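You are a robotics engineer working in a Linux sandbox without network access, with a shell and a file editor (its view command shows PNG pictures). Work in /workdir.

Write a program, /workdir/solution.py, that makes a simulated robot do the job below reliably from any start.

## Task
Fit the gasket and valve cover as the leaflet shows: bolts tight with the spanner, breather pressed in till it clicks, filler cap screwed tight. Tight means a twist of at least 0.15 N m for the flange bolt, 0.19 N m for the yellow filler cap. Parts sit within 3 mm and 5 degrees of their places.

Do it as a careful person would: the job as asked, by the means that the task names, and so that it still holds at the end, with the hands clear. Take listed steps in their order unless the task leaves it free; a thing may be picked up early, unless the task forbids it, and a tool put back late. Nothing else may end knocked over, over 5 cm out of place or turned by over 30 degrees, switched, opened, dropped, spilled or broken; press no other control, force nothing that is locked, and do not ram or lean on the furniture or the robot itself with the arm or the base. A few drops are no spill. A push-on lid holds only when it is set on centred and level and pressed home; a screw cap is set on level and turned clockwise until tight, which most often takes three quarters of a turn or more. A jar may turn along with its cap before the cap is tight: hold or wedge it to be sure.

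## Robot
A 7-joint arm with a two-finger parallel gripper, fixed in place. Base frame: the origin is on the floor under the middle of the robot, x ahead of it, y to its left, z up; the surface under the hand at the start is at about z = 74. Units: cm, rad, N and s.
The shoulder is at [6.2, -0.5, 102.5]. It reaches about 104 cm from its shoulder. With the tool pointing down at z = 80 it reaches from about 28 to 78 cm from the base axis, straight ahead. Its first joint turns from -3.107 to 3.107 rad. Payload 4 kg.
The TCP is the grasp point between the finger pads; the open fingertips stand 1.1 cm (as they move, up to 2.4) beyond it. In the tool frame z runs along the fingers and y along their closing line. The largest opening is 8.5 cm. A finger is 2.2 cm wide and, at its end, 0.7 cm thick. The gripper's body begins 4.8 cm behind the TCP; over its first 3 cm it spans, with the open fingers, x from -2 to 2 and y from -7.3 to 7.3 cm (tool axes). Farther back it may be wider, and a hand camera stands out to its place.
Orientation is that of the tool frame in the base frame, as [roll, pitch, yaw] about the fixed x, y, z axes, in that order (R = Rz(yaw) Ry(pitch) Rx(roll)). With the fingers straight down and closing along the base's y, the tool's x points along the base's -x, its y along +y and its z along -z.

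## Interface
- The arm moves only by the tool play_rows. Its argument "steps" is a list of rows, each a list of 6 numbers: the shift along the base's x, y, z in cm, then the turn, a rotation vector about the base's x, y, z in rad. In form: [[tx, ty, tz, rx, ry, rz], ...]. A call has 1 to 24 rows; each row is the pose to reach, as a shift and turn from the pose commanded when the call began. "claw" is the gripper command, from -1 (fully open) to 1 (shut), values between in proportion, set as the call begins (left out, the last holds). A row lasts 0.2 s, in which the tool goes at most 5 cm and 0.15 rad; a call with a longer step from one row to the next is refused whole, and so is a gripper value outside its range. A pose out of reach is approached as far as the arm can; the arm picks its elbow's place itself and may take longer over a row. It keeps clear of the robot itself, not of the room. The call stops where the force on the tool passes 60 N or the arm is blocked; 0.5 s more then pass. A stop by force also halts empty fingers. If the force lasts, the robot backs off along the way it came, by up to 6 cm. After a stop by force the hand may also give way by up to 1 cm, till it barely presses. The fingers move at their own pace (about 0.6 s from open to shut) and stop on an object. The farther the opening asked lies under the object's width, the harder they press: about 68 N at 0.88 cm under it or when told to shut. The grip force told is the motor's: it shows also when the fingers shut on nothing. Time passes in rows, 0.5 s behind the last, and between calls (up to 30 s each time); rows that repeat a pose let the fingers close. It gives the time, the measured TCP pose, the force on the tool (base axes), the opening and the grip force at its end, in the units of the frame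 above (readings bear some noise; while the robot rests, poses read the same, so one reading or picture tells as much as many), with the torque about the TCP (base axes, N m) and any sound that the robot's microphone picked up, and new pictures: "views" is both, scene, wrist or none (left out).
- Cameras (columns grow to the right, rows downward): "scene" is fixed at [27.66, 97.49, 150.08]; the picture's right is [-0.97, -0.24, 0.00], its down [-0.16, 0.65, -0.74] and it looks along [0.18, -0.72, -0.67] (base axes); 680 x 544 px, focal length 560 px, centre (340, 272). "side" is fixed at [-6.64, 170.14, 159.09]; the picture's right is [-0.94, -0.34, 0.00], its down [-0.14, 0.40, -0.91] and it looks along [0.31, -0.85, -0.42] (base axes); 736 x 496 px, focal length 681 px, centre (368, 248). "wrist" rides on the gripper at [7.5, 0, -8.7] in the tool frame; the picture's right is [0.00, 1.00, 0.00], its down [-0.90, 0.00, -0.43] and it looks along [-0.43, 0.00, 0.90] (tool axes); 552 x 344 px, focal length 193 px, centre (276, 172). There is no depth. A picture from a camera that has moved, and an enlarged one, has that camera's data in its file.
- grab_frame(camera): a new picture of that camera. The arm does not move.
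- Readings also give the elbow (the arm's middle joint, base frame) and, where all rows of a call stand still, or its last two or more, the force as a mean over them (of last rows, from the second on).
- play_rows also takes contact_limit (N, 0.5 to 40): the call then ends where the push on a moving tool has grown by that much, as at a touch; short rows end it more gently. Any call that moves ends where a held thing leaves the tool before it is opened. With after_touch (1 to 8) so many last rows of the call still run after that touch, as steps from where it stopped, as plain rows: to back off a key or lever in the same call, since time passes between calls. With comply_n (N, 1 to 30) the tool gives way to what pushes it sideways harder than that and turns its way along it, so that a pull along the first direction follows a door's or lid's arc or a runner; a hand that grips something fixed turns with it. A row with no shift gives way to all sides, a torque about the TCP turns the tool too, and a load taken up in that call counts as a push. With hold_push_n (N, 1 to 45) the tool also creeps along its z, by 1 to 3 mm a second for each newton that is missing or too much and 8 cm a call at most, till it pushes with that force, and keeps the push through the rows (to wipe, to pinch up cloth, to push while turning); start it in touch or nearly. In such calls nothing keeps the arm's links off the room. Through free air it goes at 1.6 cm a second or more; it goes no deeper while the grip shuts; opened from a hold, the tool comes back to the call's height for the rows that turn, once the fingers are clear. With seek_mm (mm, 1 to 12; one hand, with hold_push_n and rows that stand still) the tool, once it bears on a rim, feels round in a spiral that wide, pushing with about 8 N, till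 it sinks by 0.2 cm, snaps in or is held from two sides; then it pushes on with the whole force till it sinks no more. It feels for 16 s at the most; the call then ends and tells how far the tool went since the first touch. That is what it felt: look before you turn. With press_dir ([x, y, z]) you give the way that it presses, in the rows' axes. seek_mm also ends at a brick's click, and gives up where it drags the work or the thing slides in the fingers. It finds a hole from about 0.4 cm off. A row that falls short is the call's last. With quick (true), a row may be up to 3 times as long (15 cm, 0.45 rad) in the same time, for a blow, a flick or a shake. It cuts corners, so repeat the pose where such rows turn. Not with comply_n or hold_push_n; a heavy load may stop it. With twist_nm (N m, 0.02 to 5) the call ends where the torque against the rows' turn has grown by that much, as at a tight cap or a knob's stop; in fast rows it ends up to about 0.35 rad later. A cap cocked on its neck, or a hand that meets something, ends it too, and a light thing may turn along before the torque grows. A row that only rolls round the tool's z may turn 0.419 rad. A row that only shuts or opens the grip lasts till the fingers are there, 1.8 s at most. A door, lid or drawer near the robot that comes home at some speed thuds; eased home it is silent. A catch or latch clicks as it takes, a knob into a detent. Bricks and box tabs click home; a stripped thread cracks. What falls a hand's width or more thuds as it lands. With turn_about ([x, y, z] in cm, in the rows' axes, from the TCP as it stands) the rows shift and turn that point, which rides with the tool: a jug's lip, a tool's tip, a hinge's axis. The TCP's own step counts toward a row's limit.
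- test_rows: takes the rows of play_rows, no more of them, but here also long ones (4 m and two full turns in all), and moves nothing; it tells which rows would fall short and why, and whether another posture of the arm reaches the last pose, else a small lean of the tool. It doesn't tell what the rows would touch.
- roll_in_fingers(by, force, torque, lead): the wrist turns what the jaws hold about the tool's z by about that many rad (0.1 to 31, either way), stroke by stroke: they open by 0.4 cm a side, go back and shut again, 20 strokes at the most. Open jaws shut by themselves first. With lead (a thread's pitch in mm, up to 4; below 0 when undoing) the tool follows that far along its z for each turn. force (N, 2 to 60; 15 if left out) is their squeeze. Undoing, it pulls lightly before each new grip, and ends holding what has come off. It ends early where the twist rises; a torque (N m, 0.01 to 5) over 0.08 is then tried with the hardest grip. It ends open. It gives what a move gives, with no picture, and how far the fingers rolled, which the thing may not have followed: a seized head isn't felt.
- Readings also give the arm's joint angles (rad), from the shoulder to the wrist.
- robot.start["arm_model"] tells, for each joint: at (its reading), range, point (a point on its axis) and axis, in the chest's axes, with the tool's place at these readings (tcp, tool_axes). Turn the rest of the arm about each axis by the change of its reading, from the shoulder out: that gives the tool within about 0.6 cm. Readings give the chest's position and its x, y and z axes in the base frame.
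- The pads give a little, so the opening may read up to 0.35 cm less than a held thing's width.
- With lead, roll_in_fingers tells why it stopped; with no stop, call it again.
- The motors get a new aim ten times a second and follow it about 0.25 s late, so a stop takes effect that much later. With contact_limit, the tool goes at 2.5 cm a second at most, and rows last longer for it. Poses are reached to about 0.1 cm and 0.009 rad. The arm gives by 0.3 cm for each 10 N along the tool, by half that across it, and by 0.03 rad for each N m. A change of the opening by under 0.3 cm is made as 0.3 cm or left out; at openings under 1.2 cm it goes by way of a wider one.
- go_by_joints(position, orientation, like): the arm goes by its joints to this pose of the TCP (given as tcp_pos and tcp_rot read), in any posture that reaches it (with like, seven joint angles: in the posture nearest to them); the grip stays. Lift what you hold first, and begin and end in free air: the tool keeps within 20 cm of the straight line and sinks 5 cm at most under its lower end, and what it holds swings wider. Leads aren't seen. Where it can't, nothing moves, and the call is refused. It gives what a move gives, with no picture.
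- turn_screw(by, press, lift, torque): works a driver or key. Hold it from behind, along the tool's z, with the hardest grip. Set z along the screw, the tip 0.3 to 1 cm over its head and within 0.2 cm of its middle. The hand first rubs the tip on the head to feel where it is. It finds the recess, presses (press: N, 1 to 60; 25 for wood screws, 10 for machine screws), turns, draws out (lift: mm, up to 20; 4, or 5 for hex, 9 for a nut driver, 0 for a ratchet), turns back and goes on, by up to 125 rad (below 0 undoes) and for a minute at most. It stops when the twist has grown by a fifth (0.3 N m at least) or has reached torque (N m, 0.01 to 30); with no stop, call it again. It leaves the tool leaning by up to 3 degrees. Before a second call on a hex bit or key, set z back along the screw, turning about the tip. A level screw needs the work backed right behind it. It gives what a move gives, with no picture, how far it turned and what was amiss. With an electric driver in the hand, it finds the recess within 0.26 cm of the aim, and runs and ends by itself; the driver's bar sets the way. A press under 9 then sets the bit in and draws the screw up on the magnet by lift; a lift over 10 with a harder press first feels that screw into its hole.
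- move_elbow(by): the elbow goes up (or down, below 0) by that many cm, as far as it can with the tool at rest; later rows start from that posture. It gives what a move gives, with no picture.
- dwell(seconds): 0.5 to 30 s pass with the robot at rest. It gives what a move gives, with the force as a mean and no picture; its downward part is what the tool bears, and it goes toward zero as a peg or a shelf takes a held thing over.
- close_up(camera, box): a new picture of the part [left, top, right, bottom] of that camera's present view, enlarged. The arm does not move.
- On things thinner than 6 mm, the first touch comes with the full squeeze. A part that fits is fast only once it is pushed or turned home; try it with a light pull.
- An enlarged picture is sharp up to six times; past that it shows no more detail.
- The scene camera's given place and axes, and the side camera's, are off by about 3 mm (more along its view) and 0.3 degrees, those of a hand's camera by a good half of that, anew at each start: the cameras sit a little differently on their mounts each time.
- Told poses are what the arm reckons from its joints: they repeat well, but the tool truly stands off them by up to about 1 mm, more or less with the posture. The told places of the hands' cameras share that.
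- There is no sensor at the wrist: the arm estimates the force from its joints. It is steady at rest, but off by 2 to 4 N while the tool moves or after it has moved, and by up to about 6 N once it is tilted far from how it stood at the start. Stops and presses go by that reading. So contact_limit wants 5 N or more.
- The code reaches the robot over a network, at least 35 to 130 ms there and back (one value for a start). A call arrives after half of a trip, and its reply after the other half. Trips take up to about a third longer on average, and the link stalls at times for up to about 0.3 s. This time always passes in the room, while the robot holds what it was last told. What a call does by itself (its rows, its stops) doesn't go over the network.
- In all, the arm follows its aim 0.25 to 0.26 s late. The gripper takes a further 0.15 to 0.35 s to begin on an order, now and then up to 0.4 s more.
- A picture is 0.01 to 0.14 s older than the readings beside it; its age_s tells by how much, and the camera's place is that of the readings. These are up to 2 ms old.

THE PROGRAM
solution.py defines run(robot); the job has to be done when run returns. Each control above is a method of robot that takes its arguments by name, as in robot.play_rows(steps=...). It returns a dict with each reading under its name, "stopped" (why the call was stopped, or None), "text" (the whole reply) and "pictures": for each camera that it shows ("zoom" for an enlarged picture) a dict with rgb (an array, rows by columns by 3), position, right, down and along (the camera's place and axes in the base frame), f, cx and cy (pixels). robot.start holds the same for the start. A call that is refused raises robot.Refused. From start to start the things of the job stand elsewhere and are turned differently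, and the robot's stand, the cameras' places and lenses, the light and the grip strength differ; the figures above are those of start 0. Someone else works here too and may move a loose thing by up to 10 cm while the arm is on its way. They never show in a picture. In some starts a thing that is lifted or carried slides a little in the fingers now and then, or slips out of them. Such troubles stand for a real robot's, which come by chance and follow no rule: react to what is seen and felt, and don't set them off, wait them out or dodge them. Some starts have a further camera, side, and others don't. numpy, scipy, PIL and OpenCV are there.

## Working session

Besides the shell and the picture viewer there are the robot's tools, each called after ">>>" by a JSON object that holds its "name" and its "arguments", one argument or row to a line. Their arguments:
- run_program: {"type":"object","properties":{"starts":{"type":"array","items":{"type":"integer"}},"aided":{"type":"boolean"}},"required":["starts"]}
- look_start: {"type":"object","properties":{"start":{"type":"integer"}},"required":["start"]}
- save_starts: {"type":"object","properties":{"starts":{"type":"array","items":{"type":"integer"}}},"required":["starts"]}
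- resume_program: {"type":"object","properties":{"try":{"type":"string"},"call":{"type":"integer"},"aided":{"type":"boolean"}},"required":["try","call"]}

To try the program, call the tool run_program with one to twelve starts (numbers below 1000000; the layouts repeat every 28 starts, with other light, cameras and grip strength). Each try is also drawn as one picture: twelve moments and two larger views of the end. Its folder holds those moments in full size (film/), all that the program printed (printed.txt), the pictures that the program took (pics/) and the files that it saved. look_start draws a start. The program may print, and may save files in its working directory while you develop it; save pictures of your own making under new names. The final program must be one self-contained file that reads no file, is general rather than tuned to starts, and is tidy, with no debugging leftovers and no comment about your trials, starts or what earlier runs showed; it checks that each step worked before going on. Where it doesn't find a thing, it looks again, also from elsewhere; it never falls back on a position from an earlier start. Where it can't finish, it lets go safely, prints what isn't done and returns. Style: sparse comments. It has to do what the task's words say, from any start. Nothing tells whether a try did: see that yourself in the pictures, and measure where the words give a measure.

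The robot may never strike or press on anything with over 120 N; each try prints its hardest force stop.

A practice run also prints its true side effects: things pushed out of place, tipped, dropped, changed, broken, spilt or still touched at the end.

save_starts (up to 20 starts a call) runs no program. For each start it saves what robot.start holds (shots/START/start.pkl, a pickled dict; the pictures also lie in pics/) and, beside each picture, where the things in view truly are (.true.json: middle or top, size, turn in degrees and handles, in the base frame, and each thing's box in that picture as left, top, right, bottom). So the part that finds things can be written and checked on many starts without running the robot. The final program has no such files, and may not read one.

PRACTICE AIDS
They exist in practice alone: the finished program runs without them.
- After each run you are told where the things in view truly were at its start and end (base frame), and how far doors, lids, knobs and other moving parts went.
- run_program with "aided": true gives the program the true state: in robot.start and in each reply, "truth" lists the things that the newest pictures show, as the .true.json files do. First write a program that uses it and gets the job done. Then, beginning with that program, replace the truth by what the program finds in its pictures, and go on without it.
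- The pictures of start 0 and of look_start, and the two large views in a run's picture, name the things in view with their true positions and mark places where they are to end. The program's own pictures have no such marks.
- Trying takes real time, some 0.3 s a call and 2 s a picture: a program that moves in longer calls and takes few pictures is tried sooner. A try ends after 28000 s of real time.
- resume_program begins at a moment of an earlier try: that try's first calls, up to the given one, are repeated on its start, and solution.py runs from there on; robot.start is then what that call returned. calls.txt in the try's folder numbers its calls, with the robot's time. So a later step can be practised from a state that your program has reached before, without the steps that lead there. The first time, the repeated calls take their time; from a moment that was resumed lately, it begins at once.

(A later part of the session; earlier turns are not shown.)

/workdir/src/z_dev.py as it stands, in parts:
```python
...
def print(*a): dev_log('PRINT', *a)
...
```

>>> {"name": "run_program", "arguments": {
  "starts": [84,85,86,87,88,89,90,91,92,93,94,95]
}}

```text
start 84: the program ran to its end; ended at 519 s after 273 calls; force stops 0; side effects: none; picture: runs/032_start84/film.png
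truly, at the start (base frame, cm): cork gasket middle [61.0, -15.5, 75.5], turned -90.0 degrees; small valve cover middle [69.2, 46.9, 76.7], turned -96.0 degrees; flange bolt middle [38.5, 38.8, 74.5], turned 159.0 degrees; flange bolt middle [53.8, 51.8, 74.5], turned -82.0 degrees; flange bolt middle [37.3, 21.7, 74.5], turned -129.0 degrees; flange bolt middle [52.2, 36.6, 74.5], turned 111.0 degrees; breather valve middle [43.6, 3.3, 75.0], turned -87.0 degrees; yellow filler cap middle [51.6, 61.7, 75.7], turned 63.0 degrees; combination spanner middle [44.5, -12.0, 75.8], turned -90.0 degrees
truly, at the end (base frame, cm): cork gasket middle [61.6, 15.0, 82.5], turned -91.0 degrees; small valve cover middle [62.3, 15.1, 85.4], turned -88.0 degrees; flange bolt middle [55.6, 24.5, 84.3], turned 97.0 degrees; flange bolt middle [53.7, 51.8, 74.5], turned -146.0 degrees; flange bolt middle [37.3, 21.7, 74.5], turned -129.0 degrees; flange bolt middle [52.2, 36.6, 74.5], turned 111.0 degrees; breather valve middle [43.6, 3.3, 75.0], turned -87.0 degrees; yellow filler cap middle [51.6, 61.7, 75.7], turned 63.0 degrees; combination spanner middle [44.5, -12.0, 75.8], turned -90.0 degrees
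FAILED at put in bolt 1 4 the cover does not come free; 4 the cover does not come free; 4 the cover does not come free; 4 the cover does not come free; 4 the cover does not come free; 4 the cover does not come free; 4 the cover does not come free; 4 the cover does not come free

start 85: the program ran to its end; ended at 2014 s after 756 calls; force stops 0; side effects: none; picture: runs/032_start85/film.png
truly, at the start (base frame, cm): cork gasket middle [61.0, -10.5, 75.5], turned -90.0 degrees; small valve cover middle [58.2, 62.7, 76.7], turned 112.0 degrees; flange bolt middle [40.2, 59.4, 74.5], turned -169.0 degrees; flange bolt middle [48.3, 22.1, 74.5], turned -128.0 degrees; flange bolt middle [39.6, 4.6, 74.5], turned -102.0 degrees; flange bolt middle [51.8, 29.9, 74.9], turned -179.0 degrees; breather valve middle [45.5, 35.6, 74.9], turned -65.0 degrees; yellow filler cap middle [56.5, 41.7, 75.7], turned -95.0 degrees
truly, at the end (base frame, cm): cork gasket middle [61.9, 20.0, 81.9], turned -90.0 degrees; small valve cover middle [61.9, 20.0, 84.8], turned -90.0 degrees; flange bolt middle [68.4, 14.5, 83.8], turned 78.0 degrees; flange bolt middle [55.6, 10.5, 83.8], turned 63.0 degrees; flange bolt middle [55.6, 29.5, 83.8], turned -51.0 degrees; flange bolt middle [68.4, 25.5, 83.8], turned 90.0 degrees; breather valve middle [62.0, 11.5, 87.2], turned -89.0 degrees; yellow filler cap middle [61.9, 28.2, 87.3], turned 16.0 degrees; combination spanner middle [44.4, -7.0, 75.8], turned -89.0 degrees
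DONE 11 the spanner was stopped beside the bolt; 14 the filler cap is no longer where it was

start 86: the program ran to its end; ended at 1874 s after 672 calls; force stops 0; side effects: none; picture: runs/032_start86/film.png
truly, at the start (base frame, cm): cork gasket middle [66.0, -25.5, 75.5], turned -90.0 degrees; small valve cover middle [71.0, 34.9, 76.7], turned 72.0 degrees; flange bolt middle [47.6, 30.6, 74.5], turned 86.0 degrees; flange bolt middle [43.7, -7.1, 74.5], turned -90.0 degrees; flange bolt middle [54.9, 0.4, 74.5], turned -138.0 degrees; flange bolt middle [53.1, 18.1, 74.5], turned -165.0 degrees; breather valve middle [44.5, 22.6, 74.9], turned -76.0 degrees; yellow filler cap middle [49.7, 50.1, 75.7], turned 68.0 degrees
truly, at the end (base frame, cm): cork gasket middle [67.0, 4.9, 81.9], turned -90.0 degrees; small valve cover middle [67.0, 5.0, 84.8], turned -90.0 degrees; flange bolt middle [73.4, 10.5, 83.8], turned 116.0 degrees; flange bolt middle [60.6, -4.5, 83.8], turned -54.0 degrees; flange bolt middle [73.4, -0.5, 83.8], turned 77.0 degrees; flange bolt middle [60.6, 14.5, 83.8], turned -57.0 degrees; breather valve middle [67.0, -3.5, 87.2], turned -105.0 degrees; yellow filler cap middle [67.1, 13.2, 87.3], turned 60.0 degrees; combination spanner middle [49.5, -22.0, 75.8], turned -90.0 degrees
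DONE 2 the gasket slipped out of the fingers

start 87: the program ran to its end; ended at 1234 s after 436 calls; force stops 0; side effects: none; picture: runs/032_start87/film.png
truly, at the start (base frame, cm): cork gasket middle [66.0, -5.5, 75.5], turned -90.0 degrees; small valve cover middle [68.7, 53.0, 76.7], turned 71.0 degrees; flange bolt middle [51.3, 12.5, 74.5], turned -114.0 degrees; flange bolt middle [53.7, 58.8, 74.5], turned -152.0 degrees; flange bolt middle [55.9, 26.4, 74.5], turned -175.0 degrees; flange bolt middle [52.7, 37.8, 74.5], turned 167.0 degrees; breather valve middle [54.1, 47.1, 74.9], turned -180.0 degrees; yellow filler cap middle [43.8, 39.5, 75.7], turned -80.0 degrees
truly, at the end (base frame, cm): cork gasket middle [66.9, 24.9, 82.0], turned -90.0 degrees; small valve cover middle [74.5, 56.0, 76.7], turned -161.0 degrees; flange bolt middle [51.3, 12.5, 74.5], turned -114.0 degrees; flange bolt middle [53.7, 58.8, 74.5], turned -152.0 degrees; flange bolt middle [55.9, 26.4, 74.5], turned -175.0 degrees; flange bolt middle [52.7, 37.8, 74.5], turned 167.0 degrees; breather valve middle [54.1, 47.1, 74.9], turned -180.0 degrees; yellow filler cap middle [43.8, 39.5, 75.7], turned -80.0 degrees; combination spanner middle [49.5, -2.0, 75.8], turned -90.0 degrees
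FAILED at lay the cover 3 the cover is no longer where it was; 3 the arm did not reach its pose; 3 the cover was not found; 3 the cover was not found

start 88: the program ran to its end; ended at 296 s after 122 calls; force stops 0; side effects: none; picture: runs/032_start88/film.png
truly, at the start (base frame, cm): cork gasket middle [61.0, -20.5, 75.5], turned -90.0 degrees; small valve cover middle [65.0, 35.0, 76.7], turned 175.0 degrees; flange bolt middle [47.6, 6.3, 74.5], turned -161.0 degrees; flange bolt middle [51.9, 6.8, 74.5], turned -22.0 degrees; flange bolt middle [50.5, 22.2, 74.5], turned 134.0 degrees; flange bolt middle [39.4, 17.4, 74.5], turned -157.0 degrees; breather valve middle [40.2, 36.0, 74.9], turned 101.0 degrees; yellow filler cap middle [42.8, 25.4, 75.7], turned 51.0 degrees; combination spanner middle [44.5, -17.0, 75.8], turned -90.0 degrees
truly, at the end (base frame, cm): cork gasket middle [69.0, 5.9, 79.9], turned -88.0 degrees; small valve cover middle [65.0, 35.0, 76.7], turned 175.0 degrees; flange bolt middle [47.6, 6.3, 74.5], turned -161.0 degrees; flange bolt middle [51.9, 6.8, 74.5], turned -22.0 degrees; flange bolt middle [50.5, 22.2, 74.5], turned 134.0 degrees; flange bolt middle [39.4, 17.4, 74.5], turned -157.0 degrees; breather valve middle [40.2, 36.0, 74.9], turned 101.0 degrees; yellow filler cap middle [42.8, 25.4, 75.7], turned 51.0 degrees; combination spanner middle [44.5, -17.0, 75.8], turned -90.0 degrees
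FAILED at lay the gasket 2 the gasket slipped out of the fingers; 2 the gasket cannot be reached; 2 the gasket cannot be reached; 2 the gasket cannot be reached; 2 the gasket cannot be reached; 2 the gasket cannot be reached; 2 the gasket cannot be reached; 2 the gasket cannot be reached

start 89: the program ran to its end; ended at 1981 s after 705 calls; force stops 0; side effects: none; picture: runs/032_start89/film.png
truly, at the start (base frame, cm): cork gasket middle [66.0, -10.5, 75.5], turned -90.0 degrees; small valve cover middle [68.0, 52.3, 76.7], turned -104.0 degrees; flange bolt middle [42.3, 19.9, 74.3], turned -175.0 degrees; flange bolt middle [44.5, 38.3, 74.5], turned 157.0 degrees; flange bolt middle [43.6, 8.6, 74.5], turned 43.0 degrees; flange bolt middle [46.0, 30.4, 74.5], turned 178.0 degrees; breather valve middle [46.8, 35.8, 74.9], turned -130.0 degrees; yellow filler cap middle [46.9, 56.8, 75.7], turned -176.0 degrees
truly, at the end (base frame, cm): cork gasket middle [67.0, 19.9, 81.9], turned -90.0 degrees; small valve cover middle [66.9, 20.0, 84.8], turned -90.0 degrees; flange bolt middle [73.4, 14.5, 83.8], turned 85.0 degrees; flange bolt middle [73.4, 25.5, 83.8], turned 126.0 degrees; flange bolt middle [60.6, 10.5, 83.8], turned -31.0 degrees; flange bolt middle [60.6, 29.5, 83.8], turned -20.0 degrees; breather valve middle [66.9, 11.5, 87.2], turned 124.0 degrees; yellow filler cap middle [66.9, 28.2, 87.3], turned 0.0 degrees; combination spanner middle [49.4, -7.0, 75.8], turned -90.0 degrees; leaflet middle [89.0, 13.8, 87.3], turned -102.0 degrees
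DONE

start 90: the program ran to its end; ended at 831 s after 372 calls; force stops 0; side effects: none; picture: runs/032_start90/film.png
truly, at the start (base frame, cm): cork gasket middle [51.0, -0.5, 75.5], turned -90.0 degrees; small valve cover middle [52.8, 66.0, 76.7], turned 89.0 degrees; flange bolt middle [58.5, 45.3, 74.9], turned 62.0 degrees; flange bolt middle [44.9, 47.8, 74.5], turned 93.0 degrees; flange bolt middle [50.4, 14.7, 74.5], turned -68.0 degrees; flange bolt middle [29.4, 18.1, 74.5], turned -96.0 degrees; breather valve middle [30.7, 62.8, 74.9], turned 104.0 degrees; yellow filler cap middle [39.7, 31.7, 75.7], turned 64.0 degrees; combination spanner middle [34.5, 3.0, 75.8], turned -90.0 degrees
truly, at the end (base frame, cm): cork gasket middle [52.0, 30.0, 82.0], turned -90.0 degrees; small valve cover middle [69.6, 12.5, 76.7], turned -67.0 degrees; flange bolt middle [58.5, 45.3, 74.9], turned 62.0 degrees; flange bolt middle [44.5, 45.6, 74.5], turned -94.0 degrees; flange bolt middle [50.4, 14.7, 74.5], turned -67.0 degrees; flange bolt middle [72.6, 24.0, 74.5], turned 126.0 degrees; breather valve middle [30.7, 62.8, 74.9], turned 104.0 degrees; yellow filler cap middle [39.7, 31.7, 75.7], turned 64.0 degrees; combination spanner middle [34.5, 3.0, 75.8], turned -90.0 degrees
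FAILED at put in bolt 1 2 the gasket slipped out of the fingers; 4 the bolt does not stand in its hole; 4 the cover was not gripped; 4 the cover is no longer where it was; 4 the cover is no longer where it was; 4 the cover is no longer where it was; 4 the cover is no longer where it was; 4 the cover is no longer where it was; 4 the cover is no longer where it was

start 91: the program ran to its end; ended at 1845 s after 632 calls; force stops 0; side effects: none; picture: runs/032_start91/film.png
truly, at the start (base frame, cm): cork gasket middle [66.0, -15.5, 75.5], turned -90.0 degrees; small valve cover middle [68.2, 36.8, 76.7], turned -179.0 degrees; flange bolt middle [44.0, 39.5, 74.5], turned 162.0 degrees; flange bolt middle [44.0, 4.0, 74.5], turned -161.0 degrees; flange bolt middle [52.7, 1.0, 74.5], turned 130.0 degrees; flange bolt middle [56.2, 18.4, 74.5], turned 49.0 degrees; breather valve middle [49.5, 52.2, 74.9], turned -73.0 degrees; yellow filler cap middle [65.4, 51.1, 75.7], turned 41.0 degrees; combination spanner middle [49.5, -12.0, 75.8], turned -90.0 degrees
truly, at the end (base frame, cm): cork gasket middle [67.0, 15.0, 81.9], turned -90.0 degrees; small valve cover middle [66.9, 15.0, 84.8], turned -90.0 degrees; flange bolt middle [73.4, 9.5, 83.8], turned 67.0 degrees; flange bolt middle [60.6, 24.5, 83.8], turned 59.0 degrees; flange bolt middle [60.6, 5.5, 83.8], turned 48.0 degrees; flange bolt middle [73.4, 20.5, 83.8], turned 108.0 degrees; breather valve middle [66.9, 6.5, 87.2], turned -105.0 degrees; yellow filler cap middle [66.9, 23.2, 87.3], turned -150.0 degrees; combination spanner middle [49.6, -12.1, 75.8], turned -90.0 degrees
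DONE 7 the bolt slipped out of the fingers

start 92: the program ran to its end; ended at 2049 s after 756 calls; force stops 0; side effects: none; picture: runs/032_start92/film.png
truly, at the start (base frame, cm): cork gasket middle [61.0, -20.5, 75.5], turned -90.0 degrees; small valve cover middle [66.9, 46.0, 76.7], turned -103.0 degrees; flange bolt middle [45.0, -3.9, 74.5], turned -117.0 degrees; flange bolt middle [58.7, -5.6, 74.5], turned 132.0 degrees; flange bolt middle [51.5, -1.0, 74.5], turned 143.0 degrees; flange bolt middle [48.7, 6.8, 74.5], turned 111.0 degrees; breather valve middle [47.3, 16.7, 74.9], turned 90.0 degrees; yellow filler cap middle [48.3, 23.9, 75.7], turned -4.0 degrees
truly, at the end (base frame, cm): cork gasket middle [61.9, 9.9, 81.9], turned -90.0 degrees; small valve cover middle [61.9, 10.0, 84.8], turned -90.0 degrees; flange bolt middle [55.6, 19.5, 83.8], turned -70.0 degrees; flange bolt middle [68.4, 15.5, 83.8], turned 68.0 degrees; flange bolt middle [68.4, 4.5, 83.8], turned 108.0 degrees; flange bolt middle [55.6, 0.5, 83.8], turned 34.0 degrees; breather valve middle [61.9, 1.5, 87.2], turned -58.0 degrees; yellow filler cap middle [62.0, 18.2, 87.3], turned 0.0 degrees; combination spanner middle [44.6, -17.2, 75.8], turned -90.0 degrees
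DONE 6 the bolt slipped out of the fingers; 6 the bolt was not gripped; 12 the spanner slipped out of the fingers

start 93: the program ran to its end; ended at 2583 s after 975 calls; force stops 0; side effects: none; picture: runs/032_start93/film.png
truly, at the start (base frame, cm): cork gasket middle [71.0, -15.5, 75.5], turned -90.0 degrees; small valve cover middle [74.4, 41.1, 76.7], turned 8.0 degrees; flange bolt middle [54.5, 39.5, 74.7], turned 43.0 degrees; flange bolt middle [53.8, 44.7, 74.5], turned -100.0 degrees; flange bolt middle [46.9, 38.9, 74.4], turned -91.0 degrees; flange bolt middle [60.1, 26.1, 74.5], turned -144.0 degrees; breather valve middle [51.2, 55.5, 74.9], turned 102.0 degrees; yellow filler cap middle [50.4, 26.1, 75.7], turned -125.0 degrees
truly, at the end (base frame, cm): cork gasket middle [71.9, 15.0, 81.9], turned -90.0 degrees; small valve cover middle [71.9, 15.0, 84.8], turned -90.0 degrees; flange bolt middle [78.4, 20.5, 83.8], turned 30.0 degrees; flange bolt middle [78.4, 9.5, 83.8], turned 81.0 degrees; flange bolt middle [65.6, 24.5, 83.8], turned 8.0 degrees; flange bolt middle [65.6, 5.5, 83.8], turned 36.0 degrees; breather valve middle [72.0, 6.5, 87.2], turned -168.0 degrees; yellow filler cap middle [71.9, 23.2, 87.3], turned -121.0 degrees; combination spanner middle [54.6, -12.1, 75.8], turned -90.0 degrees
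DONE 6 the bolt slipped out of the fingers; 9 the arm was stopped on its way: the arm was blocked; the com; 12 the spanner slipped out of the fingers

start 94: the program ran to its end; ended at 2047 s after 760 calls; force stops 0; side effects: none; picture: runs/032_start94/film.png
truly, at the start (base frame, cm): cork gasket middle [66.0, -15.5, 75.5], turned -90.0 degrees; small valve cover middle [69.7, 50.2, 76.7], turned 105.0 degrees; flange bolt middle [69.4, 32.4, 74.5], turned 151.0 degrees; flange bolt middle [54.1, 18.4, 74.5], turned 93.0 degrees; flange bolt middle [54.4, 5.0, 74.5], turned -172.0 degrees; flange bolt middle [54.3, 32.4, 74.5], turned 78.0 degrees; breather valve middle [55.1, 24.9, 74.9], turned 123.0 degrees; yellow filler cap middle [52.3, 49.0, 75.7], turned 26.0 degrees
truly, at the end (base frame, cm): cork gasket middle [66.9, 15.1, 81.9], turned -90.0 degrees; small valve cover middle [66.9, 15.0, 84.8], turned -90.0 degrees; flange bolt middle [73.4, 20.5, 83.8], turned -65.0 degrees; flange bolt middle [73.4, 9.5, 83.8], turned 77.0 degrees; flange bolt middle [60.6, 5.5, 83.8], turned 63.0 degrees; flange bolt middle [60.6, 24.5, 83.8], turned 55.0 degrees; breather valve middle [66.9, 6.5, 87.2], turned -139.0 degrees; yellow filler cap middle [66.9, 23.2, 87.3], turned 60.0 degrees; combination spanner middle [49.4, -12.0, 75.8], turned -89.0 degrees
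DONE 3 the cover is no longer where it was; 11 the spanner cannot be brought to its place

start 95: the program ran to its end; ended at 2119 s after 758 calls; force stops 0; side effects: none; picture: runs/032_start95/film.png
truly, at the start (base frame, cm): cork gasket middle [56.0, -15.5, 75.5], turned -90.0 degrees; small valve cover middle [58.2, 48.8, 76.7], turned 75.0 degrees; flange bolt middle [47.0, 16.0, 74.9], turned -163.0 degrees; flange bolt middle [35.5, 36.7, 74.5], turned 160.0 degrees; flange bolt middle [43.5, 28.8, 74.5], turned 118.0 degrees; flange bolt middle [33.2, 29.6, 74.5], turned -86.0 degrees; breather valve middle [38.2, 25.7, 74.9], turned 114.0 degrees; yellow filler cap middle [38.6, 48.4, 75.7], turned -91.0 degrees
truly, at the end (base frame, cm): cork gasket middle [57.0, 14.9, 81.9], turned -90.0 degrees; small valve cover middle [57.0, 15.0, 84.8], turned -90.0 degrees; flange bolt middle [63.4, 20.5, 83.8], turned 112.0 degrees; flange bolt middle [50.6, 5.5, 83.8], turned -151.0 degrees; flange bolt middle [63.4, 9.5, 83.8], turned -95.0 degrees; flange bolt middle [50.6, 24.5, 83.8], turned -110.0 degrees; breather valve middle [57.0, 6.5, 87.2], turned -90.0 degrees; yellow filler cap middle [56.9, 23.2, 87.3], turned 0.0 degrees; combination spanner middle [39.4, -12.0, 75.8], turned -90.0 degrees
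DONE 6 the bolt does not stand in its hole
```

```bash
cd /workdir; for d in runs/032_*; do echo -n "$(basename $d | cut -c10-) "; grep "^# laid\|^# lower" $d/log.txt | head -4 | sed 's/# laid //; s/ [a-z]*? \[\]//; s/[<>,]//g; s/\[0.0 -*0.0 /[/; s/\[-0.0 -*0.0 /[/' | cut -c1-100 | tr '\n' '|' | sed 's/|/\n   /g'; echo; done | grep -v '^ *$'; python3 - <<'E'
import cv2,numpy as np,glob
ims=[]
for s in (84,87,88,90):
    f=sorted(glob.glob('/workdir/runs/032_start%d/film/*'%s)); 
print(f)
E
```

```text
84 gasket [-0.01 0.1 0.02] [0.1 -0.4 0.2] [-0.01 0.11 0.0] [0.2] 0.94 0.7833573 0.13 0.09
   # lower -0.09
   cover [0.06 -0.02 0.03] [-0.1 -0.1 -0.0] [0.07 -0.01 0.0] [-0.0] 0.86 0.9485428 0.07 0.07
   cover [0.01 -0.02 0.45] [-1.2 -1.7 -0.1] [0.11 0.1 0.0] [0.2] 0.37 0.9316165 0.19 0.9
85 gasket [-0.02 -0.01 0.26] [0.0 -2.5 -0.0] [-0.0 0.04 0.0] [-0.1] 0.94 0.86360043 0.05 0.6
   # lower -0.06
   cover [-0.06 0.02 -0.0] [-0.1 0.0 0.1] [-0.06 0.01 0.0] [0.1] 0.8 0.9379437 0.09 0.02
   cover [-0.04 0.0 -0.02] [-0.1 0.1 0.1] [-0.04 -0.01 0.0] [0.2] 0.76 0.92644316 0.08 0.06
86 gasket [0.15 -0.07 -0.61] [2.2 1.4 -0.1] [0.16 -0.15 0.0] [-0.1] 0.41 0.46831575 0.24 1.23
   gasket [0.02 -0.09 -0.02] [-0.1 0.3 0.1] [0.01 -0.11 0.0] [0.1] 0.97 0.8797019 0.12 0.07
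   # lower -0.21
   cover [-0.02 0.02 -0.05] [-0.1 0.2 0.1] [-0.02 0.01 0.0] [0.1] 0.83 0.93980205 0.04 0.08
87 gasket [0.02 0.08 0.06] [-0.1 -0.5 -0.1] [0.02 0.08 0.0] [-0.1] 0.94 0.80897427 0.09 0.13
88 
89 gasket [-0.05 -0.06 0.08] [0.1] [-0.05 -0.04 0.0] [0.1] 0.93 0.7817244 0.09 0.09
   # lower -0.11
   cover [-0.01 -0.03 0.0] [-0.2 -0.0 -0.1] [-0.01 -0.03 0.0] [-0.1] 0.8 0.9283108 0.05 0.04
   cover [-0.01 -0.01 0.02] [-0.3 0.1 -0.2] [-0.0 -0.02 0.0] [-0.1] 0.77 0.9174193 0.04 0.11
90 gasket [0.01 -0.04 -0.06] [0.3 0.0 -0.2] [0.02 -0.02 0.0] [-0.1] 0.93 0.8868357 0.06 0.14
   # lower -0.08
   cover [-0.05 -0.0 -0.08] [0.1 -0.0 0.1] [-0.06 -0.02 0.0] [0.1] 0.81 0.95196515 0.09 0.11
   cover [0.02 0.04 -0.12] [0.2 0.1 0.4] [0.02 0.04 0.0] [0.3] 0.84 0.97154605 0.1 0.17
91 gasket [-0.02 0.06 0.04] [-0.1 -0.5 -0.0] [-0.02 0.07 0.0] [0.0] 0.93 0.8027164 0.07 0.11
   # lower -0.14
   cover [-0.04 -0.04 -0.05] [-0.4 -0.0 -0.1] [-0.04 -0.05 0.0] [-0.0] 0.79 0.93232787 0.06 0.14
   cover [-0.02 -0.01 -0.04] [-0.3 -0.0 -0.1] [-0.03 -0.0 0.0] [-0.0] 0.75 0.9381895 0.04 0.12
92 gasket [-0.03 -0.1 0.05] [-0.1 -0.0 -0.1] [-0.02 -0.1 0.0] [-0.1] 0.97 0.8400874 0.11 0.09
   # lower -0.11
   cover [-0.04 -0.01 -0.04] [-0.1 0.1 -0.1] [-0.04 -0.02 0.0] [-0.1] 0.84 0.9443225 0.07 0.07
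   cover [-0.02 0.01 -0.04] [-0.2 0.1 -0.1] [-0.03 0.0 0.0] [-0.1] 0.8 0.9295315 0.05 0.1
93 gasket [-0.08 0.06 0.03] [-0.2 -0.3 0.1] [-0.08 0.05 0.0] [0.0] 0.94 0.8152766 0.1 0.11
   # lower -0.03
   cover [0.01 -0.01 -0.03] [-0.2 -0.0 0.2] [0.0 -0.02 0.0] [0.2] 0.81 0.96910226 0.06 0.08
   cover [-0.01 -0.03 -0.0] [-0.2 0.1 0.2] [-0.01 -0.04 0.0] [0.2] 0.75 0.954263 0.08 0.05
94 gasket [-0.03 0.1 -0.02] [-0.0 -0.6 -0.1] [-0.01 0.09 0.0] [0.0] 0.92 0.8104208 0.09 0.11
   # lower -0.09
   cover [-0.07 0.06 -0.04] [-0.2 0.2 -0.0] [-0.07 0.05 0.0] [0.0] 0.77 0.94289356 0.09 0.1
   cover [-0.05 0.03 -0.02] [-0.1 0.1 -0.0] [-0.05 0.03 0.0] [0.0] 0.74 0.939267 0.06 0.07
95 gasket [0.06 -0.05 0.1] [-0.7 0.7 0.1] [0.03 -0.08 0.0] [-0.0] 0.97 0.8823631 0.09 0.32
   # lower -0.16
   cover [-0.02 0.08 -0.05] [-0.1] [-0.02 0.07 0.0] [-0.1] 0.83 0.94999754 0.09 0.06
   cover [-0.04 0.05 -0.05] [-0.1 0.2 -0.1] [-0.05 0.05 0.0] [-0.1] 0.8 0.93257457 0.09 0.09
['/workdir/runs/032_start90/film/00_0s.png', '/workdir/runs/032_start90/film/01_26s.png', '/workdir/runs/032_start90/film/02_75s.png', '/workdir/runs/032_start90/film/03_109s.png', '/workdir/runs/032_start90/film/04_139s.png', '/workdir/runs/032_start90/film/05_181s.png', '/workdir/runs/032_start90/film/06_247s.png', '/workdir/runs/032_start90/film/07_310s.png', '/workdir/runs/032_start90/film/08_393s.png', '/workdir/runs/032_start90/film/09_509s.png', '/workdir/runs/032_start90/film/10_685s.png', '/workdir/runs/032_start90/film/11_831s.png']
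```

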